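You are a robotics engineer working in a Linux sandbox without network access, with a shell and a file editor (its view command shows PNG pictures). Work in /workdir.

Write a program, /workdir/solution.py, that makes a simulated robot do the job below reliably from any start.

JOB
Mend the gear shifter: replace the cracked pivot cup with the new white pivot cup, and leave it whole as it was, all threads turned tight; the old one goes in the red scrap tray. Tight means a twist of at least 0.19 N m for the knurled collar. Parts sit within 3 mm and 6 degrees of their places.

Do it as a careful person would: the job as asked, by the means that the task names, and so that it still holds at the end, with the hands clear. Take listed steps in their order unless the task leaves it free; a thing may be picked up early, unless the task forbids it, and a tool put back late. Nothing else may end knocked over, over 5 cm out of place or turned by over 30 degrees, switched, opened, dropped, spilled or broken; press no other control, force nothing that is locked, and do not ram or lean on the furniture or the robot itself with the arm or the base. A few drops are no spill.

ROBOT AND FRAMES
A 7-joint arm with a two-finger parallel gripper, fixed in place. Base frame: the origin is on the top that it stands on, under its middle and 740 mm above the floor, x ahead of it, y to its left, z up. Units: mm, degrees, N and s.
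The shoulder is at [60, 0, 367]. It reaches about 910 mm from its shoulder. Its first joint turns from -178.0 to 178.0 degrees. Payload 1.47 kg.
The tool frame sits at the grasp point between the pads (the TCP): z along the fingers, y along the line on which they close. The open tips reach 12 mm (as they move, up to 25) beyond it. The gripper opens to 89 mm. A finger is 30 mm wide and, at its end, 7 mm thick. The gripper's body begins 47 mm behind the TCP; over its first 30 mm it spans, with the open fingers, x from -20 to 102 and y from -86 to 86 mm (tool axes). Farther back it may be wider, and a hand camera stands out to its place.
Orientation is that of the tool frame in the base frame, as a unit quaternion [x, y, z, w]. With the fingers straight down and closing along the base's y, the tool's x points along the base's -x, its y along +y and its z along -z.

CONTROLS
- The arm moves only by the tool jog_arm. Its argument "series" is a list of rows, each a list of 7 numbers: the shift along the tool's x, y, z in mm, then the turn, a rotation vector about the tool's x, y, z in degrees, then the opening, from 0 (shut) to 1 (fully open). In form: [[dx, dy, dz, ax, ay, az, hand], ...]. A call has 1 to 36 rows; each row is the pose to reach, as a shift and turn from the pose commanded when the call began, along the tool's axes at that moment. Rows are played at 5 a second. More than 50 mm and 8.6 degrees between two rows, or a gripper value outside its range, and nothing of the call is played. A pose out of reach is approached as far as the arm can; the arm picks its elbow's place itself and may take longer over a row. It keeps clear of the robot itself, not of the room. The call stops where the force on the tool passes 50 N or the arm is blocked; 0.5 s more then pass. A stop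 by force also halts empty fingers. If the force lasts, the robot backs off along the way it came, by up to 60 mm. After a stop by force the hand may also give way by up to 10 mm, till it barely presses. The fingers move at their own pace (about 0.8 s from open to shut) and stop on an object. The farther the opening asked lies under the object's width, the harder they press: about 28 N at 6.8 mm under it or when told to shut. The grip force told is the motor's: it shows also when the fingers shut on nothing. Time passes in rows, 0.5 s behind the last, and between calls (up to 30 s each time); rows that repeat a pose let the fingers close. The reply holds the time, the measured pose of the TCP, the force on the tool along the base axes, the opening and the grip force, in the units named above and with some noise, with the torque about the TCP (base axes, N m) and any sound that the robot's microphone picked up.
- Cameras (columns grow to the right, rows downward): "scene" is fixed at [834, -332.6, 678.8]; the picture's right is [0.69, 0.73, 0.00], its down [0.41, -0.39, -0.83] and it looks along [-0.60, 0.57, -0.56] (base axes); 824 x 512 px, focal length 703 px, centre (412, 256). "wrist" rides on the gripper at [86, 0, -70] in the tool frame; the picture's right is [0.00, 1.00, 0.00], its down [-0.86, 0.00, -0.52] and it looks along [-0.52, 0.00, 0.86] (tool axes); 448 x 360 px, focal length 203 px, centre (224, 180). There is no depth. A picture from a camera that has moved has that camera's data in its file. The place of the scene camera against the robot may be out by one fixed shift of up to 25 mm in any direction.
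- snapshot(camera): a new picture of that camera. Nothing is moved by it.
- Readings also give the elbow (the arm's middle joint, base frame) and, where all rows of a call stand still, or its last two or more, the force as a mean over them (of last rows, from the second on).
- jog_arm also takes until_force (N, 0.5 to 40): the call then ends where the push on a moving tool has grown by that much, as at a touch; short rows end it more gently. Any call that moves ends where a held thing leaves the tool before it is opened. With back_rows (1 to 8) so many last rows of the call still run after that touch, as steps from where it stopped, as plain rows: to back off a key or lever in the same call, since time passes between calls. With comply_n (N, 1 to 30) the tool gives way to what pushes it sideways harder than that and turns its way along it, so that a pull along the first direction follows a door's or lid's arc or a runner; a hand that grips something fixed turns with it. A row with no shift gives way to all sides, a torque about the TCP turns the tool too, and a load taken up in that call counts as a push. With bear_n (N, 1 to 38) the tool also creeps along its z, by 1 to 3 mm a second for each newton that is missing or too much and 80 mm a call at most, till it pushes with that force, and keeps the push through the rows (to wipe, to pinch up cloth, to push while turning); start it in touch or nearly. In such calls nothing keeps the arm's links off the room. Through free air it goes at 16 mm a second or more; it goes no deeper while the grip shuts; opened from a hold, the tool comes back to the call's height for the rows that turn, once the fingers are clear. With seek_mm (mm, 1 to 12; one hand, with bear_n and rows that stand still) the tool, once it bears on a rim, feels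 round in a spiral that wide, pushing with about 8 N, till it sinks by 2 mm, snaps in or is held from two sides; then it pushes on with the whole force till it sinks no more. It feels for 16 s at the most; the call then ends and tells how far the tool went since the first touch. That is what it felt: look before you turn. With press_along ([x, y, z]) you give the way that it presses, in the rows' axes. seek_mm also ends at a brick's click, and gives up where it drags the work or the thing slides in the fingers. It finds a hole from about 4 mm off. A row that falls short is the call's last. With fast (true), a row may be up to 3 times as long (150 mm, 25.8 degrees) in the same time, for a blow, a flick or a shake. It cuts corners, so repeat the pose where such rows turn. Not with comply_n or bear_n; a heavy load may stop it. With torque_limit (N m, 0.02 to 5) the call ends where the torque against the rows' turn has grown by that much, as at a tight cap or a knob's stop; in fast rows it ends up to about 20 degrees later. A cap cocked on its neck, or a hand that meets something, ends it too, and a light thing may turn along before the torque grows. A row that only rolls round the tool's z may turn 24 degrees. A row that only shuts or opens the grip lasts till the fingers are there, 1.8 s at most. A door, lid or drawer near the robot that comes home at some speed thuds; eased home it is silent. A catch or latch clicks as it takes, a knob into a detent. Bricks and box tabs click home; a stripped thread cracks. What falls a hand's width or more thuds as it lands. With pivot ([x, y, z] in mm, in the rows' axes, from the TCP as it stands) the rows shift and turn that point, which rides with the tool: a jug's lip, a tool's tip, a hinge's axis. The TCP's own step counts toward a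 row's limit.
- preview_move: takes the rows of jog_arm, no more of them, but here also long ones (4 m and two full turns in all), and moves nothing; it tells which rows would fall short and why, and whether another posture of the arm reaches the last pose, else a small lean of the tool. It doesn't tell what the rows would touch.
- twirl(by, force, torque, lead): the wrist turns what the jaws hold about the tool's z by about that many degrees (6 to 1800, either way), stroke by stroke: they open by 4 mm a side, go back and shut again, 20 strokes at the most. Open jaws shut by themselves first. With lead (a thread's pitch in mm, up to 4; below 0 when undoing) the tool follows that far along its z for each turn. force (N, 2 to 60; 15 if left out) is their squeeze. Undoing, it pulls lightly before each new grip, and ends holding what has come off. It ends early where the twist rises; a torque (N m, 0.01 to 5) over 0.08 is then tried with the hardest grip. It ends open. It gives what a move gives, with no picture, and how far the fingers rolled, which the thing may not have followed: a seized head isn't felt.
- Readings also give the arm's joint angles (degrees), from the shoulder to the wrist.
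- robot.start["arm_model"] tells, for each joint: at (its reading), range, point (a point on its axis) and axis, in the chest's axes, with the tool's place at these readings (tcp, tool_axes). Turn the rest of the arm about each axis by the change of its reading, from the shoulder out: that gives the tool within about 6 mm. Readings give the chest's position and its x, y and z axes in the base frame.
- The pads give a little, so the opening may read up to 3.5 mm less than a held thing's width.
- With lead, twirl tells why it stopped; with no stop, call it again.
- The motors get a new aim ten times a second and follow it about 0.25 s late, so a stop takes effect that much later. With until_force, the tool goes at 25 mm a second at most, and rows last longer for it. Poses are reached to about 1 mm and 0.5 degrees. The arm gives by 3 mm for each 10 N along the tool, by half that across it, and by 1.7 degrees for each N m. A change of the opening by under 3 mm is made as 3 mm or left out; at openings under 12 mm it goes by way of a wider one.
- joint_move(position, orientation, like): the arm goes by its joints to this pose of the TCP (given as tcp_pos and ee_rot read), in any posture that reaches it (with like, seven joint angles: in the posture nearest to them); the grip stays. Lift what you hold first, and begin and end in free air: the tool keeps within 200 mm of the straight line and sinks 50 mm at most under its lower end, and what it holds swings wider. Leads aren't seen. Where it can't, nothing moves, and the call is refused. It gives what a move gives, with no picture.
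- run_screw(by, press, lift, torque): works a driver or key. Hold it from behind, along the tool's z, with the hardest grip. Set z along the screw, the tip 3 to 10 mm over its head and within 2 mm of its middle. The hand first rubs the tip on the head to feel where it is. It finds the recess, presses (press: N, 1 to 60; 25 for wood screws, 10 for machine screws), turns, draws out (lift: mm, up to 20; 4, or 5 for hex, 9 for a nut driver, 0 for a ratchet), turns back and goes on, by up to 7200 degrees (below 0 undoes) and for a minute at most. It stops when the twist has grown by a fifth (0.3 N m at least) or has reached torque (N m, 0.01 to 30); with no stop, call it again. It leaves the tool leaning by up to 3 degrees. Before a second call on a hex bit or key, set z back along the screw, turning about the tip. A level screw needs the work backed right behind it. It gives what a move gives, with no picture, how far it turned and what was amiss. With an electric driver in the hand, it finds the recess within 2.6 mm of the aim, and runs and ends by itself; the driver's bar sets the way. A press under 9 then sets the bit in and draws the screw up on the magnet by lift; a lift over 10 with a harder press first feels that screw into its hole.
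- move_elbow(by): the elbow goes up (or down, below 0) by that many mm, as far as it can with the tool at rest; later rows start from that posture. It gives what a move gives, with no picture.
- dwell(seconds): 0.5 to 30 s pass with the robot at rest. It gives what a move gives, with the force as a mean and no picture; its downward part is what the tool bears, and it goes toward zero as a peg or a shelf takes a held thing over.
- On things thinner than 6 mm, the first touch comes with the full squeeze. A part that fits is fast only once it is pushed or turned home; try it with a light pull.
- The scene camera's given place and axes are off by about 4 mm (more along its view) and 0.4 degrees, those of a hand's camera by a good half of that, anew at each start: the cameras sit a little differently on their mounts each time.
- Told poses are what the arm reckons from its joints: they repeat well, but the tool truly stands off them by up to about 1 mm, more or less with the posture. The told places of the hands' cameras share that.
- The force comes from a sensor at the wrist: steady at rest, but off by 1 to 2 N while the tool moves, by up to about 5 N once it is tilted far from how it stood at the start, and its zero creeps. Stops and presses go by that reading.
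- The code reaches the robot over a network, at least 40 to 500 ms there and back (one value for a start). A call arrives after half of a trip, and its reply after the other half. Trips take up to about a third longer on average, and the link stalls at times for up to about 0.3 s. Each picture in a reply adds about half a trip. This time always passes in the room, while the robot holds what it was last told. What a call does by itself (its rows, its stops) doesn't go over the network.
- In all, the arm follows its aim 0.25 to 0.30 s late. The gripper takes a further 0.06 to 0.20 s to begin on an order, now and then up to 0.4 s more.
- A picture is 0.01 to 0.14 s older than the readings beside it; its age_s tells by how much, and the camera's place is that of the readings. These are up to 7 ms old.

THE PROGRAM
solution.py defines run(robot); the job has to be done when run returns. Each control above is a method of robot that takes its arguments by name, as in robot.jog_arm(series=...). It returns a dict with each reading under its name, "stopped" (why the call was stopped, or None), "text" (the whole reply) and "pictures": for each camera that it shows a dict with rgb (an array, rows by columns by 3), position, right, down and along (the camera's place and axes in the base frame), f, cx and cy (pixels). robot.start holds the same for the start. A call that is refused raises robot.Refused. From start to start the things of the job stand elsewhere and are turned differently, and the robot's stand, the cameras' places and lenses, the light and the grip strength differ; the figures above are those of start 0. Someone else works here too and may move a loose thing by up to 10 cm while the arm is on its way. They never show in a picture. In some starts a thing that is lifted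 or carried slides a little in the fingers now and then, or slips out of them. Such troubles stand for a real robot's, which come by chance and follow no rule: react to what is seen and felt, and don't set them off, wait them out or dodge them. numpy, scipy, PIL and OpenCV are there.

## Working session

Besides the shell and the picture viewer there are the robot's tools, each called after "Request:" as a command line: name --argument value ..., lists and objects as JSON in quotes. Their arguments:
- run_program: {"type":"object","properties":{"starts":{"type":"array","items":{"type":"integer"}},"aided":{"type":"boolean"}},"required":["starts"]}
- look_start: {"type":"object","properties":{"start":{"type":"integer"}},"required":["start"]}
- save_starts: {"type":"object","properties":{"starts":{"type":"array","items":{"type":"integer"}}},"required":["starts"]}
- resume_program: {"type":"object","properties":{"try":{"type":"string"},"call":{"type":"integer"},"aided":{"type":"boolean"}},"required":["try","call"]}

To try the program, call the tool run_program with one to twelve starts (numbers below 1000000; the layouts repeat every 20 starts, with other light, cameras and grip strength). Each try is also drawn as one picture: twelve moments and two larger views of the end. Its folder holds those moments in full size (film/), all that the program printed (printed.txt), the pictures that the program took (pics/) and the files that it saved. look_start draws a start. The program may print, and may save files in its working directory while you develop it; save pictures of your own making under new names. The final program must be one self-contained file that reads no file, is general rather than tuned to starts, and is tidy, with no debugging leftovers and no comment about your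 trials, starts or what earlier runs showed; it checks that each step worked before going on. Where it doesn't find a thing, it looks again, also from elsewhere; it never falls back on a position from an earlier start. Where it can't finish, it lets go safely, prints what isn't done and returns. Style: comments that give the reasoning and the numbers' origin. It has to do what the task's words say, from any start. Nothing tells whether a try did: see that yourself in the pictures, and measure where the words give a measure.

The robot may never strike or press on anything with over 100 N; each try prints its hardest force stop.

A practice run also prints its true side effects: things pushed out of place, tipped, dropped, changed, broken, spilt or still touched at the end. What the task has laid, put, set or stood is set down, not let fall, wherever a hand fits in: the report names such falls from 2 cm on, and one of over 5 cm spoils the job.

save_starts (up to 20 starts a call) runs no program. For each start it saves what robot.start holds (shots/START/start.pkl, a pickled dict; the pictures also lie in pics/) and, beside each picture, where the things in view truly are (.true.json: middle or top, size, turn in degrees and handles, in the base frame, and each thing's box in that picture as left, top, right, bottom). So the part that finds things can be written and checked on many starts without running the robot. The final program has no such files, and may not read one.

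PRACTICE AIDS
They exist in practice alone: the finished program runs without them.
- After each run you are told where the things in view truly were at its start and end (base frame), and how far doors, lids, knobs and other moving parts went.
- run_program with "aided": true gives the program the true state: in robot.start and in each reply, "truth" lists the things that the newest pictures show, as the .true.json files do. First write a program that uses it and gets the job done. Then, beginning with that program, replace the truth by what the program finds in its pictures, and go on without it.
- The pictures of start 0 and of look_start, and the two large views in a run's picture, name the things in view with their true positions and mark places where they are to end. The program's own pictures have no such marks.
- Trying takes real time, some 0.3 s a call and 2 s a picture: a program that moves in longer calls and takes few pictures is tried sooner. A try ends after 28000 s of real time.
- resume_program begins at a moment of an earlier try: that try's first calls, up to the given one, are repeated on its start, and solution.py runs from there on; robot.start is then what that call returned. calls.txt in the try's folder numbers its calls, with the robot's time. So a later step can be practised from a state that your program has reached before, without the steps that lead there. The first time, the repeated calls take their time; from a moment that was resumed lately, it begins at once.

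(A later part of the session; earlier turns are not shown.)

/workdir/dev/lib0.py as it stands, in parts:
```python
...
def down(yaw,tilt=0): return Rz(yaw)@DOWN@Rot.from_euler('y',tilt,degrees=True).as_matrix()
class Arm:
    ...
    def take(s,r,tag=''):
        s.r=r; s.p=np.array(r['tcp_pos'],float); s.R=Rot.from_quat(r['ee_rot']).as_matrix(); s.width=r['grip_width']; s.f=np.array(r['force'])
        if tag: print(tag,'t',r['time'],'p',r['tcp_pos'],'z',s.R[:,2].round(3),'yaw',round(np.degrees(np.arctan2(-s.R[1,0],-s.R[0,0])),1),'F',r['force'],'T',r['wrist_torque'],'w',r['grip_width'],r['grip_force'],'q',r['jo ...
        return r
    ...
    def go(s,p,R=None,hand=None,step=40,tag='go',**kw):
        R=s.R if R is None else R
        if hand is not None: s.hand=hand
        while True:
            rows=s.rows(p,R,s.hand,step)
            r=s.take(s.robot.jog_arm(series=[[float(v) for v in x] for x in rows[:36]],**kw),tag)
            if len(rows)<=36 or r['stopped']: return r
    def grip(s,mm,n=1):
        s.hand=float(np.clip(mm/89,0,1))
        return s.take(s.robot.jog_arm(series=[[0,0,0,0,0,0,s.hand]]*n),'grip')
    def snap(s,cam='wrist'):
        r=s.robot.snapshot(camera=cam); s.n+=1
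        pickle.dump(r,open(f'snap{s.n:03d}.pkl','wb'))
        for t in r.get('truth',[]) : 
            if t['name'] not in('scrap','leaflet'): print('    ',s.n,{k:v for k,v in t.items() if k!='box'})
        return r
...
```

View /workdir/runs/002_start0/film.png

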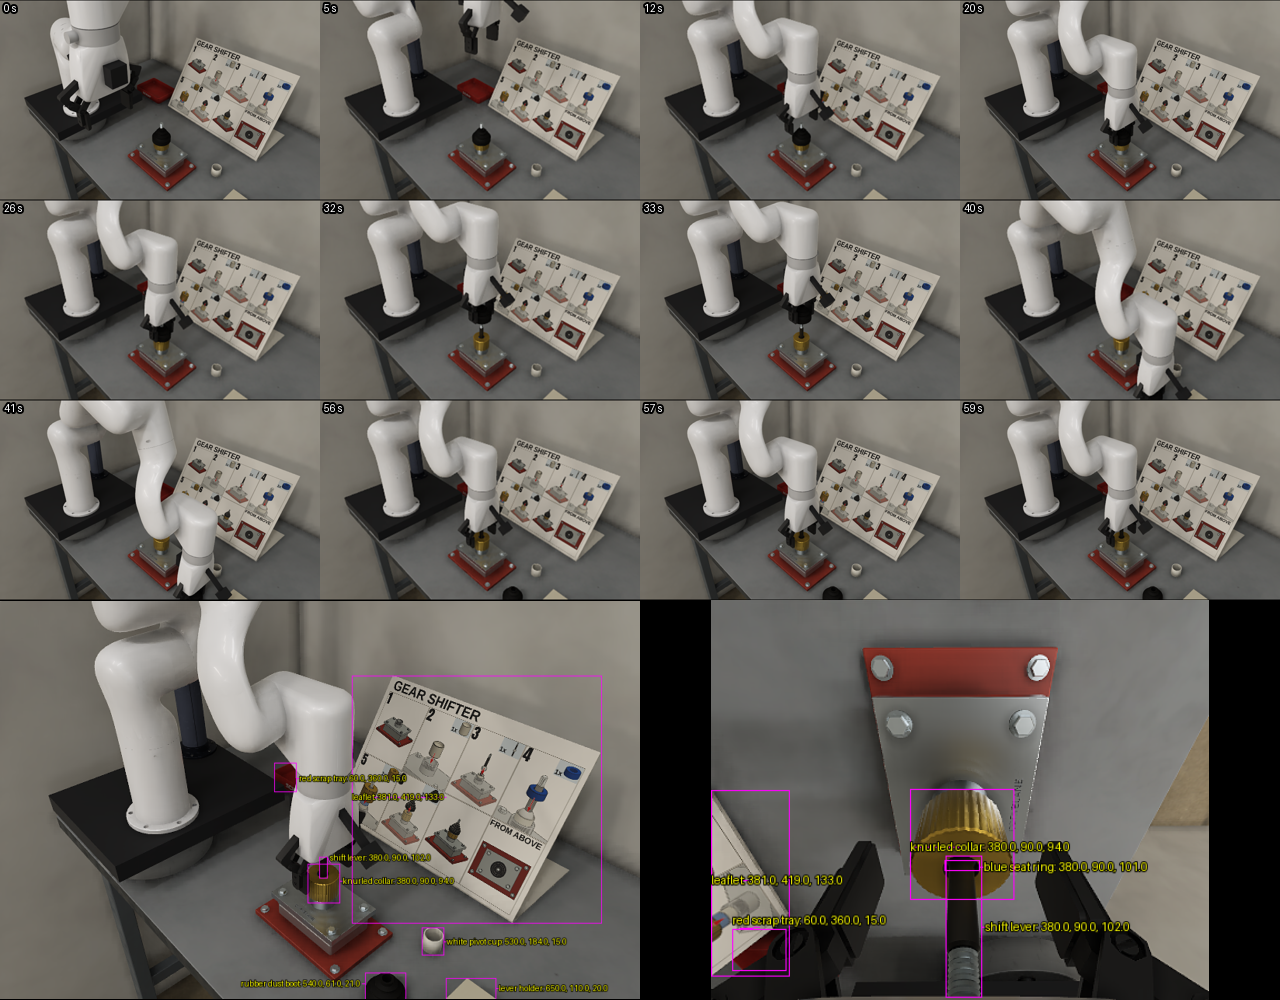

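```bash
cd /workdir; cat > dev/sheet.py <<'E'
import sys,glob
from PIL import Image,ImageDraw
run=sys.argv[1]; cam=sys.argv[2] if len(sys.argv)>2 else 'wrist'
fs=sorted(glob.glob(f'runs/{run}*/pics/*_{cam}.png'))
if len(sys.argv)>3:
    if ':' in sys.argv[3]:
        a,b=sys.argv[3].split(':'); fs=fs[int(a or 0):int(b) if b else None]
    else: fs=[f for f in fs if int(f.split('/')[-1].split('_')[0]) in map(int,sys.argv[3].split(','))]
n=int(sys.argv[4]) if len(sys.argv)>4 else 4
sc=float(sys.argv[5]) if len(sys.argv)>5 else 1
w,h=Image.open(fs[0]).size; w=int(w*sc);h=int(h*sc)
W=Image.new('RGB',(w*min(n,len(fs)),h*((len(fs)+n-1)//n)))
for i,f in enumerate(fs):
    im=Image.open(f).convert('RGB').resize((w,h),Image.LANCZOS); ImageDraw.Draw(im).text((3,3),f.split('/')[-1][:-4],fill=(0,255,0)); W.paste(im,(i%n*w,i//n*h))
W.save('dev/a.png'); print(len(fs))
E
python3 dev/sheet.py 002 wrist 1:
```

```text
12
```

View /workdir/dev/a.png

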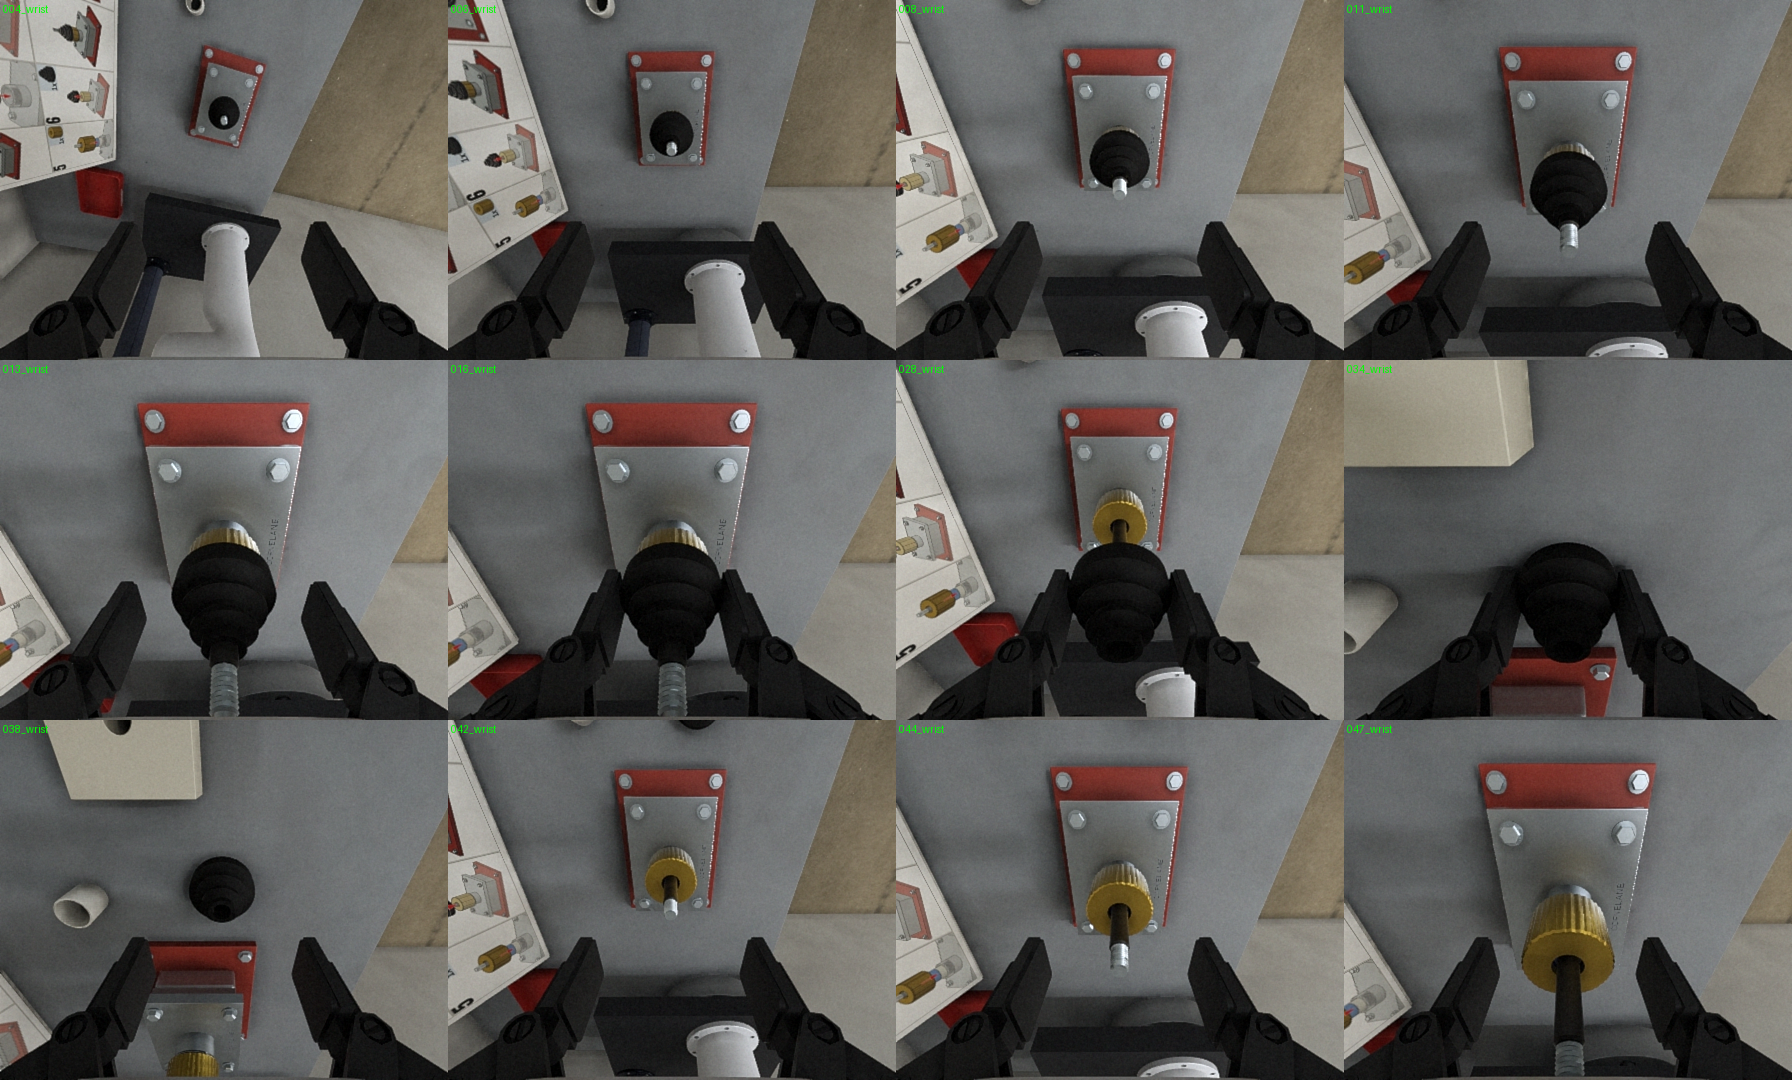

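```bash
cd /workdir; tail -3 runs/002_start0/calls.txt | cut -c1-200
python3 - <<'E'
s=open('dev/lib0.py').read()
s=s.replace("""r['stopped'],[ (k,r[k]) for k in r if k not in s.robot.start and k!='truth'], list(r['pictures']))""","""[l for l in r['text'].split('\\n') if l.split(':')[0] not in STD])""")
s=s.replace("DOWN=","STD=('time','tcp_pos','ee_rot','force','wrist_torque','grip_width','grip_force','joint angles','elbow','chest position','chest axes',\"joints allow a turn about the tool's z of\")\nDOWN=",1)
s=s.replace("'q',r['joint angles']","'q7',r['joint angles'][6]")
s=s.replace("if t['name'] not in('scrap','leaflet'): print('    ',s.n,{k:v for k,v in t.items() if k!='box'})","""v=(t.get('centre'),t.get('size'),t.get('yaw'),t.get('tilt'),t.get('foot_top_z'))
            if s.seen.get(t['name'])!=v: print('    ',s.n,t['name'],*v)
            s.seen[t['name']]=v""").replace("s.n=0;","s.n=0; s.seen={};")
open('dev/lib0.py','w').write(s)
E
cat > dev/e2.py <<'E'
def run(robot):
    a=Arm(robot)
    a.grip(58)
    a.grip(44,2); a.snap()
    for k in range(6):
        a.take(robot.jog_arm(series=[[0,0,0,0,0,-2,a.hand]]*3),'turn')
    a.snap()
    for k in range(5):
        r=a.take(robot.twirl(by=-360,force=20,lead=-2),'twirl'); a.snap()
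        if a.r['grip_force']>5: break
    a.snap('scene')
E
cat dev/lib0.py dev/e2.py > solution.py
```

```text
40 56.5 s snapshot
41 57.1 s snapshot
42 58.5 s jog_arm
```

Request:
resume_program --try "002_start0" --call 42 --aided true

```text
start 0: the program ran to its end; ended at 239 s after 21 calls; force stops 0; side effects: sh collar is still touched; picture: runs/003_start0/film.png
truly, at the start (base frame, mm): white pivot cup middle [530.0, 184.0, 15.0], turned -166.0 degrees; shift lever middle [380.0, 90.0, 102.0], turned 0.0 degrees; rubber dust boot middle [380.0, 90.0, 121.0], turned 0.0 degrees; knurled collar middle [380.0, 90.0, 94.0], turned 0.0 degrees; scrap top [60.0, 360.0, 4.0], turned 0.0 degrees
truly, at the end (base frame, mm): white pivot cup middle [530.0, 184.0, 15.0], turned -166.0 degrees; shift lever middle [380.0, 90.0, 102.0], turned 0.0 degrees; rubber dust boot middle [540.0, 61.0, 21.0], turned 0.0 degrees; knurled collar middle [380.0, 90.0, 106.0], turned 164.0 degrees; lever holder middle [650.0, 110.0, 20.0], turned 0.0 degrees; leaflet middle [381.0, 419.0, 133.0], turned -1.0 degrees; red scrap tray middle [60.0, 360.0, 15.0], turned 0.0 degrees
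178.7 F [-0.9, -2.1, 0.6] T [-0.04, 0.02, -0.3] w 49.9 22.0 q7 15.4 ['mean force: [-0.82, -1.82, 0.75]']
turn t 66.2 p [379.2, 89.8, 122.6] z [ 0.002 -0.006 -1.   ] yaw -176.7 F [-1.2, -3.0, 1.3] T [-0.02, 0.03, -0.18] w 49.9 21.4 q7 13.3 ['mean force: [-0.78, -2.85, 0.96]']
turn t 67.8 p [380.0, 89.8, 122.6] z [ 0.    -0.006 -1.   ] yaw -174.6 F [0.0, -2.6, 0.1] T [-0.02, 0.0, -0.33] w 49.7 21.7 q7 11.3 ['mean force: [0.09, -2.45, 0.19]']
turn t 69.4 p [379.5, 89.7, 122.6] z [ 0.    -0.006 -1.   ] yaw -172.5 F [-1.6, -2.4, 0.8] T [-0.03, 0.0, -0.33] w 49.7 21.5 q7 9.2 ['mean force: [-1.22, -2.03, 0.75]']
turn t 70.9 p [379.5, 89.7, 122.6] z [ 0.    -0.006 -1.   ] yaw -170.8 F [-1.7, -2.3, 0.9] T [-0.02, 0.01, -0.35] w 49.7 21.4 q7 7.4 ['mean force: [-1.62, -2.22, 0.89]']
turn t 72.5 p [379.4, 89.6, 122.6] z [ 0.    -0.004 -1.   ] yaw -168.7 F [-1.4, -2.5, 1.2] T [-0.02, 0.04, -0.34] w 49.7 21.4 q7 5.3 ['mean force: [-1.49, -2.61, 1.19]']
     2 knurled collar [380.0, 90.0, 94.0] [50.0, 50.0, 36.0] 4.0 0 [76.0, 112.0]
twirl t 111.2 p [380.5, 90.0, 124.8] z [-0.001 -0.006 -1.   ] yaw -168.5 F [0.0, 0.1, 0.0] T [-0.02, 0.01, -0.01] w 74.1 0.2 q7 5.0 ['mean force: [0.02, 0.05, 0.04]', 'fingers rolled: -360.0', 'strokes: 4']
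     3 knurled collar [380.0, 90.0, 96.0] [50.0, 50.0, 36.0] 4.0 0 [78.0, 114.0]
twirl t 148.8 p [381.8, 90.1, 126.7] z [-0.    -0.018 -1.   ] yaw -168.6 F [-0.2, 0.3, 0.0] T [-0.04, -0.03, 0.0] w 74.1 0.0 q7 6.9 ['mean force: [-0.23, 0.22, 0.09]', 'fingers rolled: -360.0', 'strokes: 4']
     4 knurled collar [380.0, 90.0, 97.0] [50.0, 50.0, 36.0] 4.0 0 [79.0, 115.0]
twirl t 188.2 p [381.2, 90.1, 128.5] z [ 0.004 -0.016 -1.   ] yaw -168.4 F [0.0, 0.2, 0.0] T [-0.02, -0.01, 0.0] w 74.1 0.1 q7 6.3 ['mean force: [0.01, 0.06, 0.05]', 'fingers rolled: -360.0', 'strokes: 4']
     5 knurled collar [380.0, 90.0, 99.0] [50.0, 50.0, 36.0] 4.0 0 [81.0, 117.0]
twirl t 227.4 p [381.2, 90.7, 130.5] z [ 0.006 -0.018 -1.   ] yaw -168.5 F [0.2, 0.1, 0.2] T [-0.02, 0.04, -0.01] w 74.1 0.0 q7 6.6 ['mean force: [0.3, 0.1, 0.08]', 'fingers rolled: -360.0', 'strokes: 4']
     6 knurled collar [380.0, 91.0, 100.0] [50.0, 50.0, 36.0] 4.0 0 [82.0, 118.0]
twirl t 237.3 p [380.2, 90.6, 136.0] z [ 0.005 -0.012 -1.   ] yaw -8.6 F [0.1, 0.2, -0.9] T [-0.04, 0.01, 0.0] w 49.7 27.5 q7 -154.0 ['fingers rolled: -160.0', 'strokes: 2', 'stopped: it has come off its thread and is still held']
     7 knurled collar [380.0, 90.0, 106.0] [50.0, 50.0, 36.0] 164.0 2 [86.0, 125.0]
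```

```bash
cd /workdir; head -16 runs/003_start0/printed.txt | cut -c1-250; python3 dev/sheet.py 003 wrist -4:
```

```text
grip t 60.0 p [379.9, 90.5, 122.5] z [ 0.004 -0.004 -1.   ] yaw 179.7 F [0.0, 0.2, 0.2] T [-0.03, 0.0, 0.0] w 58.0 0.1 q7 16.9 ['mean force: [-0.03, 0.22, 0.18]']
grip t 62.3 p [379.7, 89.9, 122.6] z [ 0.004 -0.004 -1.   ] yaw 179.7 F [0.0, 0.3, 0.3] T [-0.02, 0.02, -0.25] w 49.9 21.5 q7 16.9 ['mean force: [0.02, -0.42, 0.5]']
     1 white pivot cup [530.0, 184.0, 15.0] [30.0, 30.0, 29.0] -166.0 0 [0.0, 29.0]
     1 shift lever [380.0, 90.0, 102.0] [25.0, 25.0, 128.0] 0.0 0 [37.0, 166.0]
     1 blue seat ring [380.0, 90.0, 101.0] [30.0, 30.0, 12.0] 0.0 0 [95.0, 107.0]
     1 rubber dust boot [540.0, 61.0, 21.0] [57.0, 57.0, 42.0] 0.0 0 [0.0, 42.0]
     1 knurled collar [380.0, 90.0, 94.0] [50.0, 50.0, 36.0] 0.0 0 [76.0, 112.0]
     1 scrap None [144.0, 104.0] 0.0 None None
     1 lever holder [650.0, 110.0, 20.0] [70.0, 70.0, 40.0] 0.0 0 [0.0, 40.0]
     1 leaflet [381.0, 419.0, 133.0] [420.0, 193.0, 265.0] -1.0 0 [0.0, 265.0]
     1 red scrap tray [60.0, 360.0, 15.0] [150.0, 110.0, 30.0] 0.0 0 [0.0, 30.0]
turn t 64.6 p [380.0, 89.9, 122.6] z [ 0.002 -0.004 -1.   ] yaw -178.7 F [-0.9, -2.1, 0.6] T [-0.04, 0.02, -0.3] w 49.9 22.0 q7 15.4 ['mean force: [-0.82, -1.82, 0.75]']
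turn t 66.2 p [379.2, 89.8, 122.6] z [ 0.002 -0.006 -1.   ] yaw -176.7 F [-1.2, -3.0, 1.3] T [-0.02, 0.03, -0.18] w 49.9 21.4 q7 13.3 ['mean force: [-0.78, -2.85, 0.96]']
turn t 67.8 p [380.0, 89.8, 122.6] z [ 0.    -0.006 -1.   ] yaw -174.6 F [0.0, -2.6, 0.1] T [-0.02, 0.0, -0.33] w 49.7 21.7 q7 11.3 ['mean force: [0.09, -2.45, 0.19]']
turn t 69.4 p [379.5, 89.7, 122.6] z [ 0.    -0.006 -1.   ] yaw -172.5 F [-1.6, -2.4, 0.8] T [-0.03, 0.0, -0.33] w 49.7 21.5 q7 9.2 ['mean force: [-1.22, -2.03, 0.75]']
turn t 70.9 p [379.5, 89.7, 122.6] z [ 0.    -0.006 -1.   ] yaw -170.8 F [-1.7, -2.3, 0.9] T [-0.02, 0.01, -0.35] w 49.7 21.4 q7 7.4 ['mean force: [-1.62, -2.22, 0.89]']
4
```

View /workdir/dev/a.png

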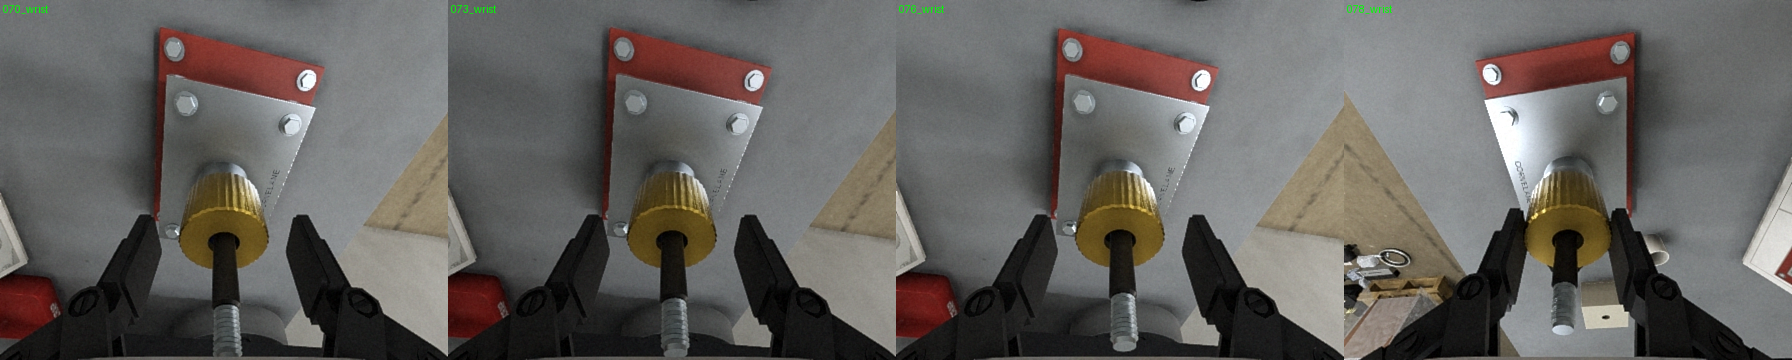

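```bash
cd /workdir; tail -2 runs/003_start0/calls.txt; cat > dev/e3.py <<'E'
def run(robot):
    a=Arm(robot)
    a.go([380,90,150],down(-8.6),step=4); a.snap()
    a.go([380,90,170],step=4); a.snap()
    a.go([380,90,235],step=8); a.snap()
    a.go([380,90,235],down(-100)); a.go([380,90,235],down(180)); a.snap();a.snap('scene')
    a.go([420,230,235]); a.go([420,230,60]); a.go([420,230,30],step=3,until_force=3); a.snap()
    a.grip(80); a.go([420,230,110]); a.snap(); a.go([420,230,220])
    a.go([380,90,220]); a.snap()
    a.go([380,90,160]); a.snap()
    a.go([380,90,124],step=10); a.snap()
    a.go([380,90,220])
    a.go([440,90,220],down(180,-50)); a.go([420,90,110]); a.snap(); a.snap('scene')
    a.go([440,90,220]); a.go([380,90,220],down(180))
    a.grip(30)
    a.go([380,90,142],step=10); a.snap()
    a.grip(0,2); a.snap()
    for z in (144,147,152,160,180,240):
        a.go([380,90,z],step=4)
    a.snap(); a.snap('scene')
E
cat dev/lib0.py dev/e3.py > solution.py
```

```text
62 237.7 s snapshot
63 238.3 s snapshot
```

Request:
resume_program --try "003_start0" --call 63 --aided true

```text
start 0: the program ran to its end; ended at 304 s after 44 calls; force stops 0; side effects: sh lever is still touched; picture: runs/004_start0/film.png
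truly, at the start (base frame, mm): white pivot cup middle [530.0, 184.0, 15.0], turned -166.0 degrees; shift lever middle [380.0, 90.0, 102.0], turned 0.0 degrees; rubber dust boot middle [380.0, 90.0, 121.0], turned 0.0 degrees; knurled collar middle [380.0, 90.0, 94.0], turned 0.0 degrees; scrap top [60.0, 360.0, 4.0], turned 0.0 degrees
truly, at the end (base frame, mm): white pivot cup middle [530.0, 184.0, 15.0], turned -166.0 degrees; shift lever middle [380.0, 90.0, 200.0], turned 0.0 degrees; blue seat ring middle [380.0, 90.0, 198.0], turned 0.0 degrees; rubber dust boot middle [540.0, 61.0, 21.0], turned 0.0 degrees; knurled collar middle [419.0, 230.0, 18.0], turned -7.0 degrees; cracked pivot cup middle [380.0, 90.0, 81.0], turned 0.0 degrees; scrap top [60.0, 360.0, 4.0], turned 0.0 degrees; lever holder middle [650.0, 110.0, 20.0], turned 0.0 degrees; leaflet middle [381.0, 419.0, 133.0], turned -1.0 degrees
179.8 F [0.3, 0.0, 0.1] T [-0.02, 0.04, 0.01] w 80.0 0.1 q7 2.2 []
go t 270.1 p [380.1, 89.9, 160.5] z [-0.004  0.002 -1.   ] yaw -179.9 F [0.2, 0.3, 0.2] T [-0.03, 0.03, 0.0] w 80.0 0.0 q7 7.5 []
go t 272.5 p [379.4, 90.1, 123.6] z [-0.002 -0.    -1.   ] yaw -179.9 F [0.1, 0.1, -0.1] T [-0.02, 0.0, 0.0] w 80.0 0.1 q7 16.8 []
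go t 274.7 p [380.1, 90.6, 220.5] z [ 0.004  0.002 -1.   ] yaw -179.8 F [0.1, 0.1, -0.1] T [-0.02, 0.01, 0.0] w 80.0 0.1 q7 2.4 []
go t 277.1 p [440.6, 89.4, 219.1] z [-0.77   0.002 -0.639] yaw 179.7 F [1.1, 1.2, -1.2] T [-0.11, 0.21, 0.13] w 80.0 0.0 q7 20.6 []
go t 278.7 p [419.9, 89.8, 110.2] z [-0.772 -0.    -0.635] yaw 179.6 F [0.8, 1.0, -1.2] T [-0.09, 0.18, 0.12] w 80.0 0.1 q7 21.1 []
go t 281.6 p [439.5, 90.1, 220.6] z [-0.767  0.002 -0.642] yaw 179.7 F [1.0, 1.2, -1.2] T [-0.1, 0.21, 0.13] w 80.0 0.0 q7 20.3 []
go t 283.9 p [379.6, 89.8, 220.0] z [-0.008 -0.    -1.   ] yaw -179.9 F [0.3, 0.2, 0.0] T [-0.03, 0.02, 0.0] w 80.0 0.0 q7 0.8 []
grip t 285.7 p [379.8, 89.7, 220.0] z [-0.008 -0.    -1.   ] yaw -179.8 F [0.3, 0.1, 0.1] T [-0.01, 0.03, 0.0] w 29.7 0.1 q7 0.8 ['mean force: [0.3, 0.18, 0.04]']
go t 288.2 p [380.1, 90.0, 141.8] z [-0.008 -0.    -1.   ] yaw -179.9 F [-0.1, 0.0, 0.3] T [-0.01, -0.03, 0.02] w 29.7 0.0 q7 10.6 []
grip t 290.6 p [380.2, 89.9, 142.0] z [-0.008 -0.    -1.   ] yaw -179.9 F [0.2, -0.1, 0.2] T [-0.01, -0.01, 0.01] w 12.0 27.7 q7 10.6 ['mean force: [0.05, -0.1, 0.31]']
go t 292.4 p [379.8, 89.8, 143.5] z [-0.008 -0.    -1.   ] yaw -179.9 F [0.3, 0.3, -1.2] T [-0.02, -0.04, 0.01] w 12.0 28.0 q7 10.1 []
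go t 293.6 p [380.2, 90.7, 146.6] z [-0.008 -0.    -1.   ] yaw -179.9 F [0.1, 0.1, -1.7] T [-0.02, 0.01, 0.0] w 12.0 27.7 q7 9.5 []
go t 295.0 p [379.9, 89.0, 152.5] z [-0.008 -0.    -1.   ] yaw -179.9 F [0.0, 0.2, -1.5] T [-0.03, -0.01, -0.01] w 12.0 27.6 q7 7.8 []
go t 296.4 p [380.0, 90.6, 160.6] z [-0.008 -0.    -1.   ] yaw -179.8 F [-0.1, 0.0, -1.8] T [-0.01, -0.02, 0.01] w 12.0 27.9 q7 6.5 []
go t 298.4 p [380.2, 90.1, 179.4] z [-0.008 -0.    -1.   ] yaw -179.9 F [0.1, 0.5, -1.8] T [-0.07, 0.0, 0.0] w 12.0 27.8 q7 4.0 []
go t 302.5 p [379.6, 90.0, 240.2] z [-0.008 -0.    -1.   ] yaw -179.8 F [0.2, 0.3, -1.5] T [-0.04, 0.01, 0.0] w 12.0 27.7 q7 0.0 []
     15 shift lever [380.0, 90.0, 200.0] [25.0, 25.0, 128.0] 0.0 0 [135.0, 264.0]
     15 blue seat ring [380.0, 90.0, 198.0] [30.0, 30.0, 12.0] 0.0 0 [192.0, 205.0]
     16 blue seat ring [380.0, 90.0, 198.0] [30.0, 30.0, 12.0] 0.0 0 [192.0, 204.0]
```

```bash
cd /workdir; head -40 runs/004_start0/printed.txt | cut -c1-170; grep cracked runs/004_start0/printed.txt; python3 dev/sheet.py 004 wrist -13:
```

```text
go t 240.4 p [380.3, 90.4, 150.4] z [ 0.001 -0.008 -1.   ] yaw -8.6 F [0.1, 0.1, -0.9] T [-0.03, 0.0, -0.01] w 49.7 28.0 q7 -155.6 []
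     1 white pivot cup [530.0, 184.0, 15.0] [30.0, 30.0, 29.0] -166.0 0 [0.0, 29.0]
     1 shift lever [380.0, 90.0, 102.0] [25.0, 25.0, 128.0] 0.0 0 [37.0, 166.0]
     1 rubber dust boot [540.0, 61.0, 21.0] [57.0, 57.0, 42.0] 0.0 0 [0.0, 42.0]
     1 knurled collar [380.0, 90.0, 120.0] [50.0, 50.0, 36.0] 164.0 2 [101.0, 139.0]
     1 lever holder [650.0, 110.0, 20.0] [70.0, 70.0, 40.0] 0.0 0 [0.0, 40.0]
     1 leaflet [381.0, 419.0, 133.0] [420.0, 193.0, 265.0] -1.0 0 [0.0, 265.0]
     1 red scrap tray [60.0, 360.0, 15.0] [150.0, 110.0, 30.0] 0.0 0 [0.0, 30.0]
go t 242.9 p [380.4, 89.9, 169.6] z [ 0.001 -0.008 -1.   ] yaw -8.6 F [0.0, 0.0, -1.0] T [0.0, 0.0, 0.0] w 49.7 28.4 q7 -156.2 []
     2 blue seat ring [380.0, 90.0, 101.0] [30.0, 30.0, 12.0] 0.0 0 [95.0, 107.0]
     2 knurled collar [380.0, 89.0, 140.0] [50.0, 50.0, 36.0] 164.0 2 [121.0, 159.0]
     2 cracked pivot cup [380.0, 90.0, 81.0] [30.0, 30.0, 29.0] 0.0 0 [66.0, 95.0]
go t 246.3 p [379.6, 89.7, 235.5] z [-0.004  0.    -1.   ] yaw -8.6 F [0.1, 0.2, -0.8] T [-0.03, 0.01, 0.0] w 49.7 27.5 q7 -157.5 []
     3 knurled collar [379.0, 90.0, 205.0] [50.0, 50.0, 36.0] 164.0 1 [186.0, 223.0]
go t 250.2 p [380.5, 89.3, 235.2] z [ 0.006 -0.    -1.   ] yaw -99.9 F [0.1, 0.3, -0.9] T [-0.05, 0.02, 0.0] w 49.7 27.1 q7 -71.7 []
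go t 253.4 p [379.5, 90.6, 234.5] z [-0.     0.002 -1.   ] yaw -179.9 F [0.0, 0.2, -0.7] T [-0.03, -0.02, 0.0] w 49.7 28.0 q7 3.4 []
     4 knurled collar [378.0, 91.0, 204.0] [50.0, 50.0, 36.0] -7.0 1 [185.0, 223.0]
     4 scrap None [144.0, 104.0] 0.0 None None
go t 256.5 p [420.1, 230.2, 234.8] z [-0.     0.002 -1.   ] yaw -179.8 F [-0.1, 0.1, -0.7] T [-0.01, -0.02, 0.0] w 49.7 27.6 q7 31.5 []
go t 258.5 p [419.9, 229.2, 59.5] z [ 0.  0. -1.] yaw -179.9 F [0.3, 0.3, -0.7] T [-0.04, 0.03, 0.0] w 49.7 27.9 q7 59.6 []
go t 260.6 p [420.2, 229.7, 48.6] z [ 0.  0. -1.] yaw -179.9 F [0.2, 0.1, 0.3] T [-0.07, -0.01, 0.01] w 49.7 27.8 q7 60.9 ["stopped in row 6: the force on the tool change
     6 knurled collar [419.0, 230.0, 18.0] [50.0, 50.0, 36.0] -7.0 0 [0.0, 37.0]
grip t 262.8 p [420.1, 229.8, 48.5] z [ 0.  0. -1.] yaw -179.9 F [-0.1, 0.3, 0.0] T [-0.05, -0.02, 0.01] w 80.0 0.1 q7 60.9 ['mean force: [0.02, 0.3, -0.05]']
go t 264.1 p [418.9, 229.2, 110.0] z [-0.     0.002 -1.   ] yaw -179.8 F [0.0, 0.3, -0.2] T [-0.05, -0.01, -0.01] w 80.0 0.0 q7 52.1 []
     7 knurled collar [419.0, 230.0, 18.0] [50.0, 50.0, 36.0] -7.0 0 [0.0, 36.0]
go t 266.3 p [420.8, 230.0, 219.7] z [-0.     0.002 -1.   ] yaw -179.8 F [0.1, 0.1, -0.1] T [0.0, 0.0, 0.0] w 80.0 0.0 q7 33.5 []
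go t 268.2 p [380.1, 90.3, 220.8] z [ 0.002  0.006 -1.   ] yaw -179.8 F [0.3, 0.0, 0.1] T [-0.02, 0.04, 0.01] w 80.0 0.1 q7 2.2 []
go t 270.1 p [380.1, 89.9, 160.5] z [-0.004  0.002 -1.   ] yaw -179.9 F [0.2, 0.3, 0.2] T [-0.03, 0.03, 0.0] w 80.0 0.0 q7 7.5 []
go t 272.5 p [379.4, 90.1, 123.6] z [-0.002 -0.    -1.   ] yaw -179.9 F [0.1, 0.1, -0.1] T [-0.02, 0.0, 0.0] w 80.0 0.1 q7 16.8 []
go t 274.7 p [380.1, 90.6, 220.5] z [ 0.004  0.002 -1.   ] yaw -179.8 F [0.1, 0.1, -0.1] T [-0.02, 0.01, 0.0] w 80.0 0.1 q7 2.4 []
go t 277.1 p [440.6, 89.4, 219.1] z [-0.77   0.002 -0.639] yaw 179.7 F [1.1, 1.2, -1.2] T [-0.11, 0.21, 0.13] w 80.0 0.0 q7 20.6 []
go t 278.7 p [419.9, 89.8, 110.2] z [-0.772 -0.    -0.635] yaw 179.6 F [0.8, 1.0, -1.2] T [-0.09, 0.18, 0.12] w 80.0 0.1 q7 21.1 []
go t 281.6 p [439.5, 90.1, 220.6] z [-0.767  0.002 -0.642] yaw 179.7 F [1.0, 1.2, -1.2] T [-0.1, 0.21, 0.13] w 80.0 0.0 q7 20.3 []
go t 283.9 p [379.6, 89.8, 220.0] z [-0.008 -0.    -1.   ] yaw -179.9 F [0.3, 0.2, 0.0] T [-0.03, 0.02, 0.0] w 80.0 0.0 q7 0.8 []
grip t 285.7 p [379.8, 89.7, 220.0] z [-0.008 -0.    -1.   ] yaw -179.8 F [0.3, 0.1, 0.1] T [-0.01, 0.03, 0.0] w 29.7 0.1 q7 0.8 ['mean force: [0.3, 0.18, 0.04]']
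go t 288.2 p [380.1, 90.0, 141.8] z [-0.008 -0.    -1.   ] yaw -179.9 F [-0.1, 0.0, 0.3] T [-0.01, -0.03, 0.02] w 29.7 0.0 q7 10.6 []
grip t 290.6 p [380.2, 89.9, 142.0] z [-0.008 -0.    -1.   ] yaw -179.9 F [0.2, -0.1, 0.2] T [-0.01, -0.01, 0.01] w 12.0 27.7 q7 10.6 ['mean force: [0.05, -0.1, 0.31]']
go t 292.4 p [379.8, 89.8, 143.5] z [-0.008 -0.    -1.   ] yaw -179.9 F [0.3, 0.3, -1.2] T [-0.02, -0.04, 0.01] w 12.0 28.0 q7 10.1 []
go t 293.6 p [380.2, 90.7, 146.6] z [-0.008 -0.    -1.   ] yaw -179.9 F [0.1, 0.1, -1.7] T [-0.02, 0.01, 0.0] w 12.0 27.7 q7 9.5 []
go t 295.0 p [379.9, 89.0, 152.5] z [-0.008 -0.    -1.   ] yaw -179.9 F [0.0, 0.2, -1.5] T [-0.03, -0.01, -0.01] w 12.0 27.6 q7 7.8 []
     2 cracked pivot cup [380.0, 90.0, 81.0] [30.0, 30.0, 29.0] 0.0 0 [66.0, 95.0]
13
```

View /workdir/dev/a.png

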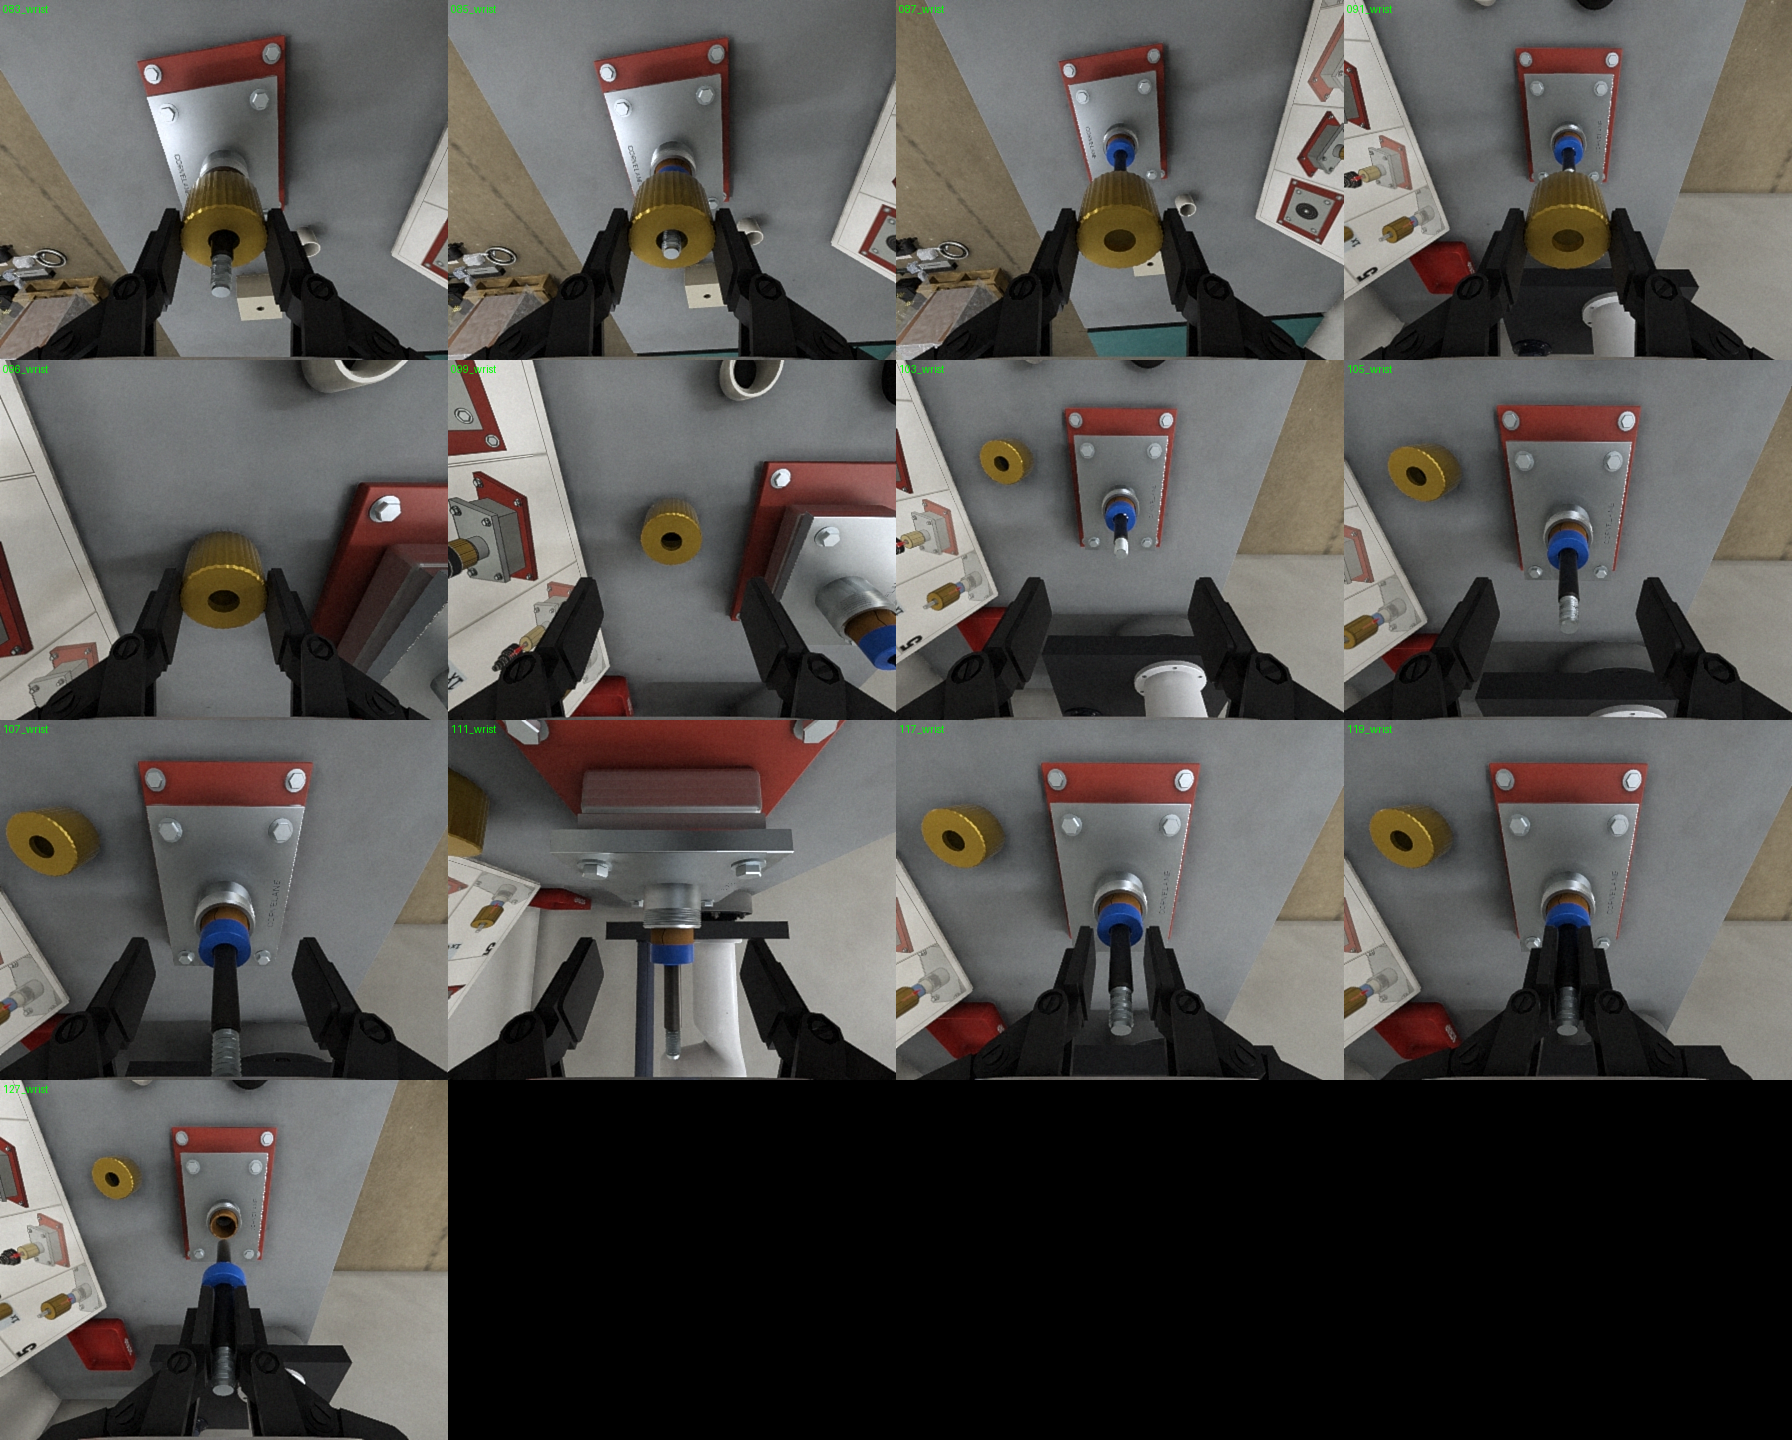

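```bash
cd /workdir; tail -1 runs/004_start0/calls.txt; cat > dev/e4.py <<'E'
def run(robot):
    a=Arm(robot)
    for k in range(2): a.take(robot.dwell(seconds=0.5),'dwell')
    for k in range(3): a.take(robot.jog_arm(series=[[0,0,0,0,0,0,0]]),'still')
    for k in range(4): a.take(robot.jog_arm(series=[[0.3,0,0,0,0,0,0]]),'x.3')
    for k in range(3): a.take(robot.jog_arm(series=[[0,0,-3,0,0,0,0]]),'z-3')
    a.take(robot.jog_arm(series=[[0,0,-30,0,0,0,0]]),'z-30')
    for k in range(2): a.take(robot.dwell(seconds=0.5),'dwell')
    a.take(robot.jog_arm(series=[[0,0,30,0,0,0,0]]),'z30')
    for k in range(2): a.take(robot.jog_arm(series=[[0,0,0,0,0,0,0]]),'still')
    a.go([650,110,240],down(180)); a.snap()
    a.go([650,110,155],down(180)); a.snap()
    a.go([650,110,80],step=3,until_force=4); a.snap()
    a.grip(40); a.snap()
    a.go([650,110,200]); a.snap()
    a.go([380,90,200]); a.grip(45); a.go([380,90,140]); a.snap()
    a.go([380,90,110],step=3,until_force=4); a.snap()
    a.grip(25,2); a.snap()
    for z in (112,115,120,130,180):
        a.go([380,90,z],step=4)
    a.snap()
    a.go([380,90,320]);a.go([300,260,320],down(180+47)); a.go([60,360,320],down(270)); a.snap(); a.go([60,360,80]); a.snap()
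    a.go([60,360,30],step=3,until_force=3); a.snap(); a.snap('scene')
    a.grip(45); a.go([60,360,130]); a.snap(); a.go([60,360,320]); a.go([300,260,320],down(180+47)); a.go([380,90,320],down(180))
    a.go([380,90,140]); a.snap()
    a.go([530,184,140]); a.snap()
    a.go([530,184,80]); a.snap()
E
cat dev/lib0.py dev/e4.py > solution.py
```

```text
107 303.5 s snapshot
```

Request:
resume_program --try "004_start0" --call 107 --aided true

```text
start 0: the program ran to its end; ended at 398 s after 63 calls; force stops 0; side effects: none; picture: runs/005_start0/film.png
truly, at the start (base frame, mm): white pivot cup middle [530.0, 184.0, 15.0], turned -166.0 degrees; shift lever middle [380.0, 90.0, 102.0], turned 0.0 degrees; rubber dust boot middle [380.0, 90.0, 121.0], turned 0.0 degrees; knurled collar middle [380.0, 90.0, 94.0], turned 0.0 degrees; scrap top [60.0, 360.0, 4.0], turned 0.0 degrees
truly, at the end (base frame, mm): white pivot cup middle [530.0, 184.0, 15.0], turned -166.0 degrees; shift lever middle [650.0, 111.0, 68.0], turned -1.0 degrees; blue seat ring middle [650.0, 111.0, 67.0], turned -1.0 degrees; rubber dust boot middle [540.0, 61.0, 21.0], turned 0.0 degrees; knurled collar middle [419.0, 230.0, 18.0], turned -7.0 degrees; cracked pivot cup middle [58.0, 359.0, 19.0], turned 90.0 degrees; scrap top [60.0, 360.0, 4.0], turned 0.0 degrees; lever holder middle [650.0, 110.0, 20.0], turned 0.0 degrees; leaflet middle [381.0, 419.0, 133.0], turned -1.0 degrees
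 w 29.9 16.2 q7 15.1 []
go t 362.7 p [379.5, 89.4, 179.6] z [ 0.006 -0.    -1.   ] yaw 179.5 F [0.1, 0.1, -0.3] T [-0.01, -0.01, 0.01] w 29.9 16.3 q7 2.1 []
     9 cracked pivot cup [379.0, 90.0, 150.0] [30.0, 30.0, 29.0] 0.0 5 [134.0, 165.0]
go t 365.1 p [380.3, 90.1, 319.9] z [ 0.006 -0.    -1.   ] yaw 179.7 F [-0.1, 0.3, -0.3] T [-0.04, -0.03, 0.0] w 29.9 15.9 q7 -2.2 []
go t 367.2 p [300.3, 260.6, 320.7] z [-0.002  0.006 -1.   ] yaw -133.1 F [0.2, 0.2, -0.1] T [-0.03, 0.0, -0.01] w 29.9 16.4 q7 -20.7 []
go t 370.4 p [61.4, 359.4, 319.4] z [-0.    -0.003 -1.   ] yaw -90.3 F [0.0, 0.2, -0.2] T [-0.03, -0.02, 0.01] w 29.9 16.7 q7 -23.5 []
     10 cracked pivot cup [61.0, 359.0, 289.0] [30.0, 30.0, 29.0] 90.0 4 [274.0, 305.0]
go t 374.2 p [58.6, 359.4, 80.3] z [-0.001 -0.004 -1.   ] yaw -90.1 F [0.0, 0.3, -0.1] T [-0.04, -0.02, 0.0] w 29.9 16.1 q7 30.3 []
     11 cracked pivot cup [58.0, 359.0, 51.0] [30.0, 30.0, 29.0] 90.0 4 [35.0, 66.0]
go t 378.3 p [59.3, 360.0, 48.7] z [-0.001 -0.004 -1.   ] yaw -90.1 F [0.2, 0.2, -0.2] T [-0.02, 0.01, -0.01] w 29.9 16.2 q7 38.2 ["stopped in row 13: the force on the tool changed by as much as was asked; the commanded pose now lies on the row's line, as far along as the tool got"]
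     12 cracked pivot cup [58.0, 359.0, 19.0] [30.0, 30.0, 29.0] 90.0 0 [5.0, 34.0]
grip t 381.2 p [59.4, 360.0, 48.7] z [-0.001 -0.004 -1.   ] yaw -90.1 F [0.0, 0.3, 0.0] T [-0.04, -0.02, 0.0] w 45.3 0.0 q7 38.2 ['mean force: [0.09, 0.31, -0.07]']
go t 382.8 p [60.5, 359.5, 129.6] z [-0.001 -0.004 -1.   ] yaw -90.1 F [0.0, 0.1, -0.4] T [-0.02, 0.0, 0.0] w 45.3 0.2 q7 12.9 []
     14 cracked pivot cup [58.0, 359.0, 19.0] [30.0, 30.0, 29.0] 90.0 0 [4.0, 33.0]
go t 385.6 p [58.5, 361.0, 320.5] z [-0.003 -0.003 -1.   ] yaw -89.8 F [0.0, 0.4, -0.3] T [-0.05, -0.02, 0.01] w 45.3 0.1 q7 -20.8 []
go t 387.9 p [301.4, 259.2, 320.5] z [ 0.002  0.001 -1.   ] yaw -133.0 F [0.1, 0.2, -0.3] T [-0.03, -0.01, 0.0] w 45.3 0.0 q7 -12.6 []
go t 390.2 p [378.4, 89.0, 321.1] z [ 0.004 -0.    -1.   ] yaw 179.9 F [-0.1, 0.1, -0.1] T [-0.01, -0.02, 0.01] w 45.3 0.0 q7 5.9 []
go t 392.2 p [379.4, 90.5, 139.9] z [-0.004 -0.004 -1.   ] yaw 180.0 F [0.2, -0.1, 0.2] T [0.01, 0.01, 0.01] w 45.3 0.1 q7 14.0 []
go t 394.8 p [530.5, 183.0, 139.9] z [-0.004 -0.004 -1.   ] yaw 180.0 F [0.3, 0.2, -0.1] T [-0.02, 0.02, 0.01] w 45.3 0.0 q7 32.7 []
go t 396.8 p [530.9, 184.4, 80.7] z [ 0.    -0.006 -1.   ] yaw -180.0 F [-0.1, 0.4, 0.1] T [-0.06, -0.02, 0.01] w 45.3 0.2 q7 36.2 []
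```

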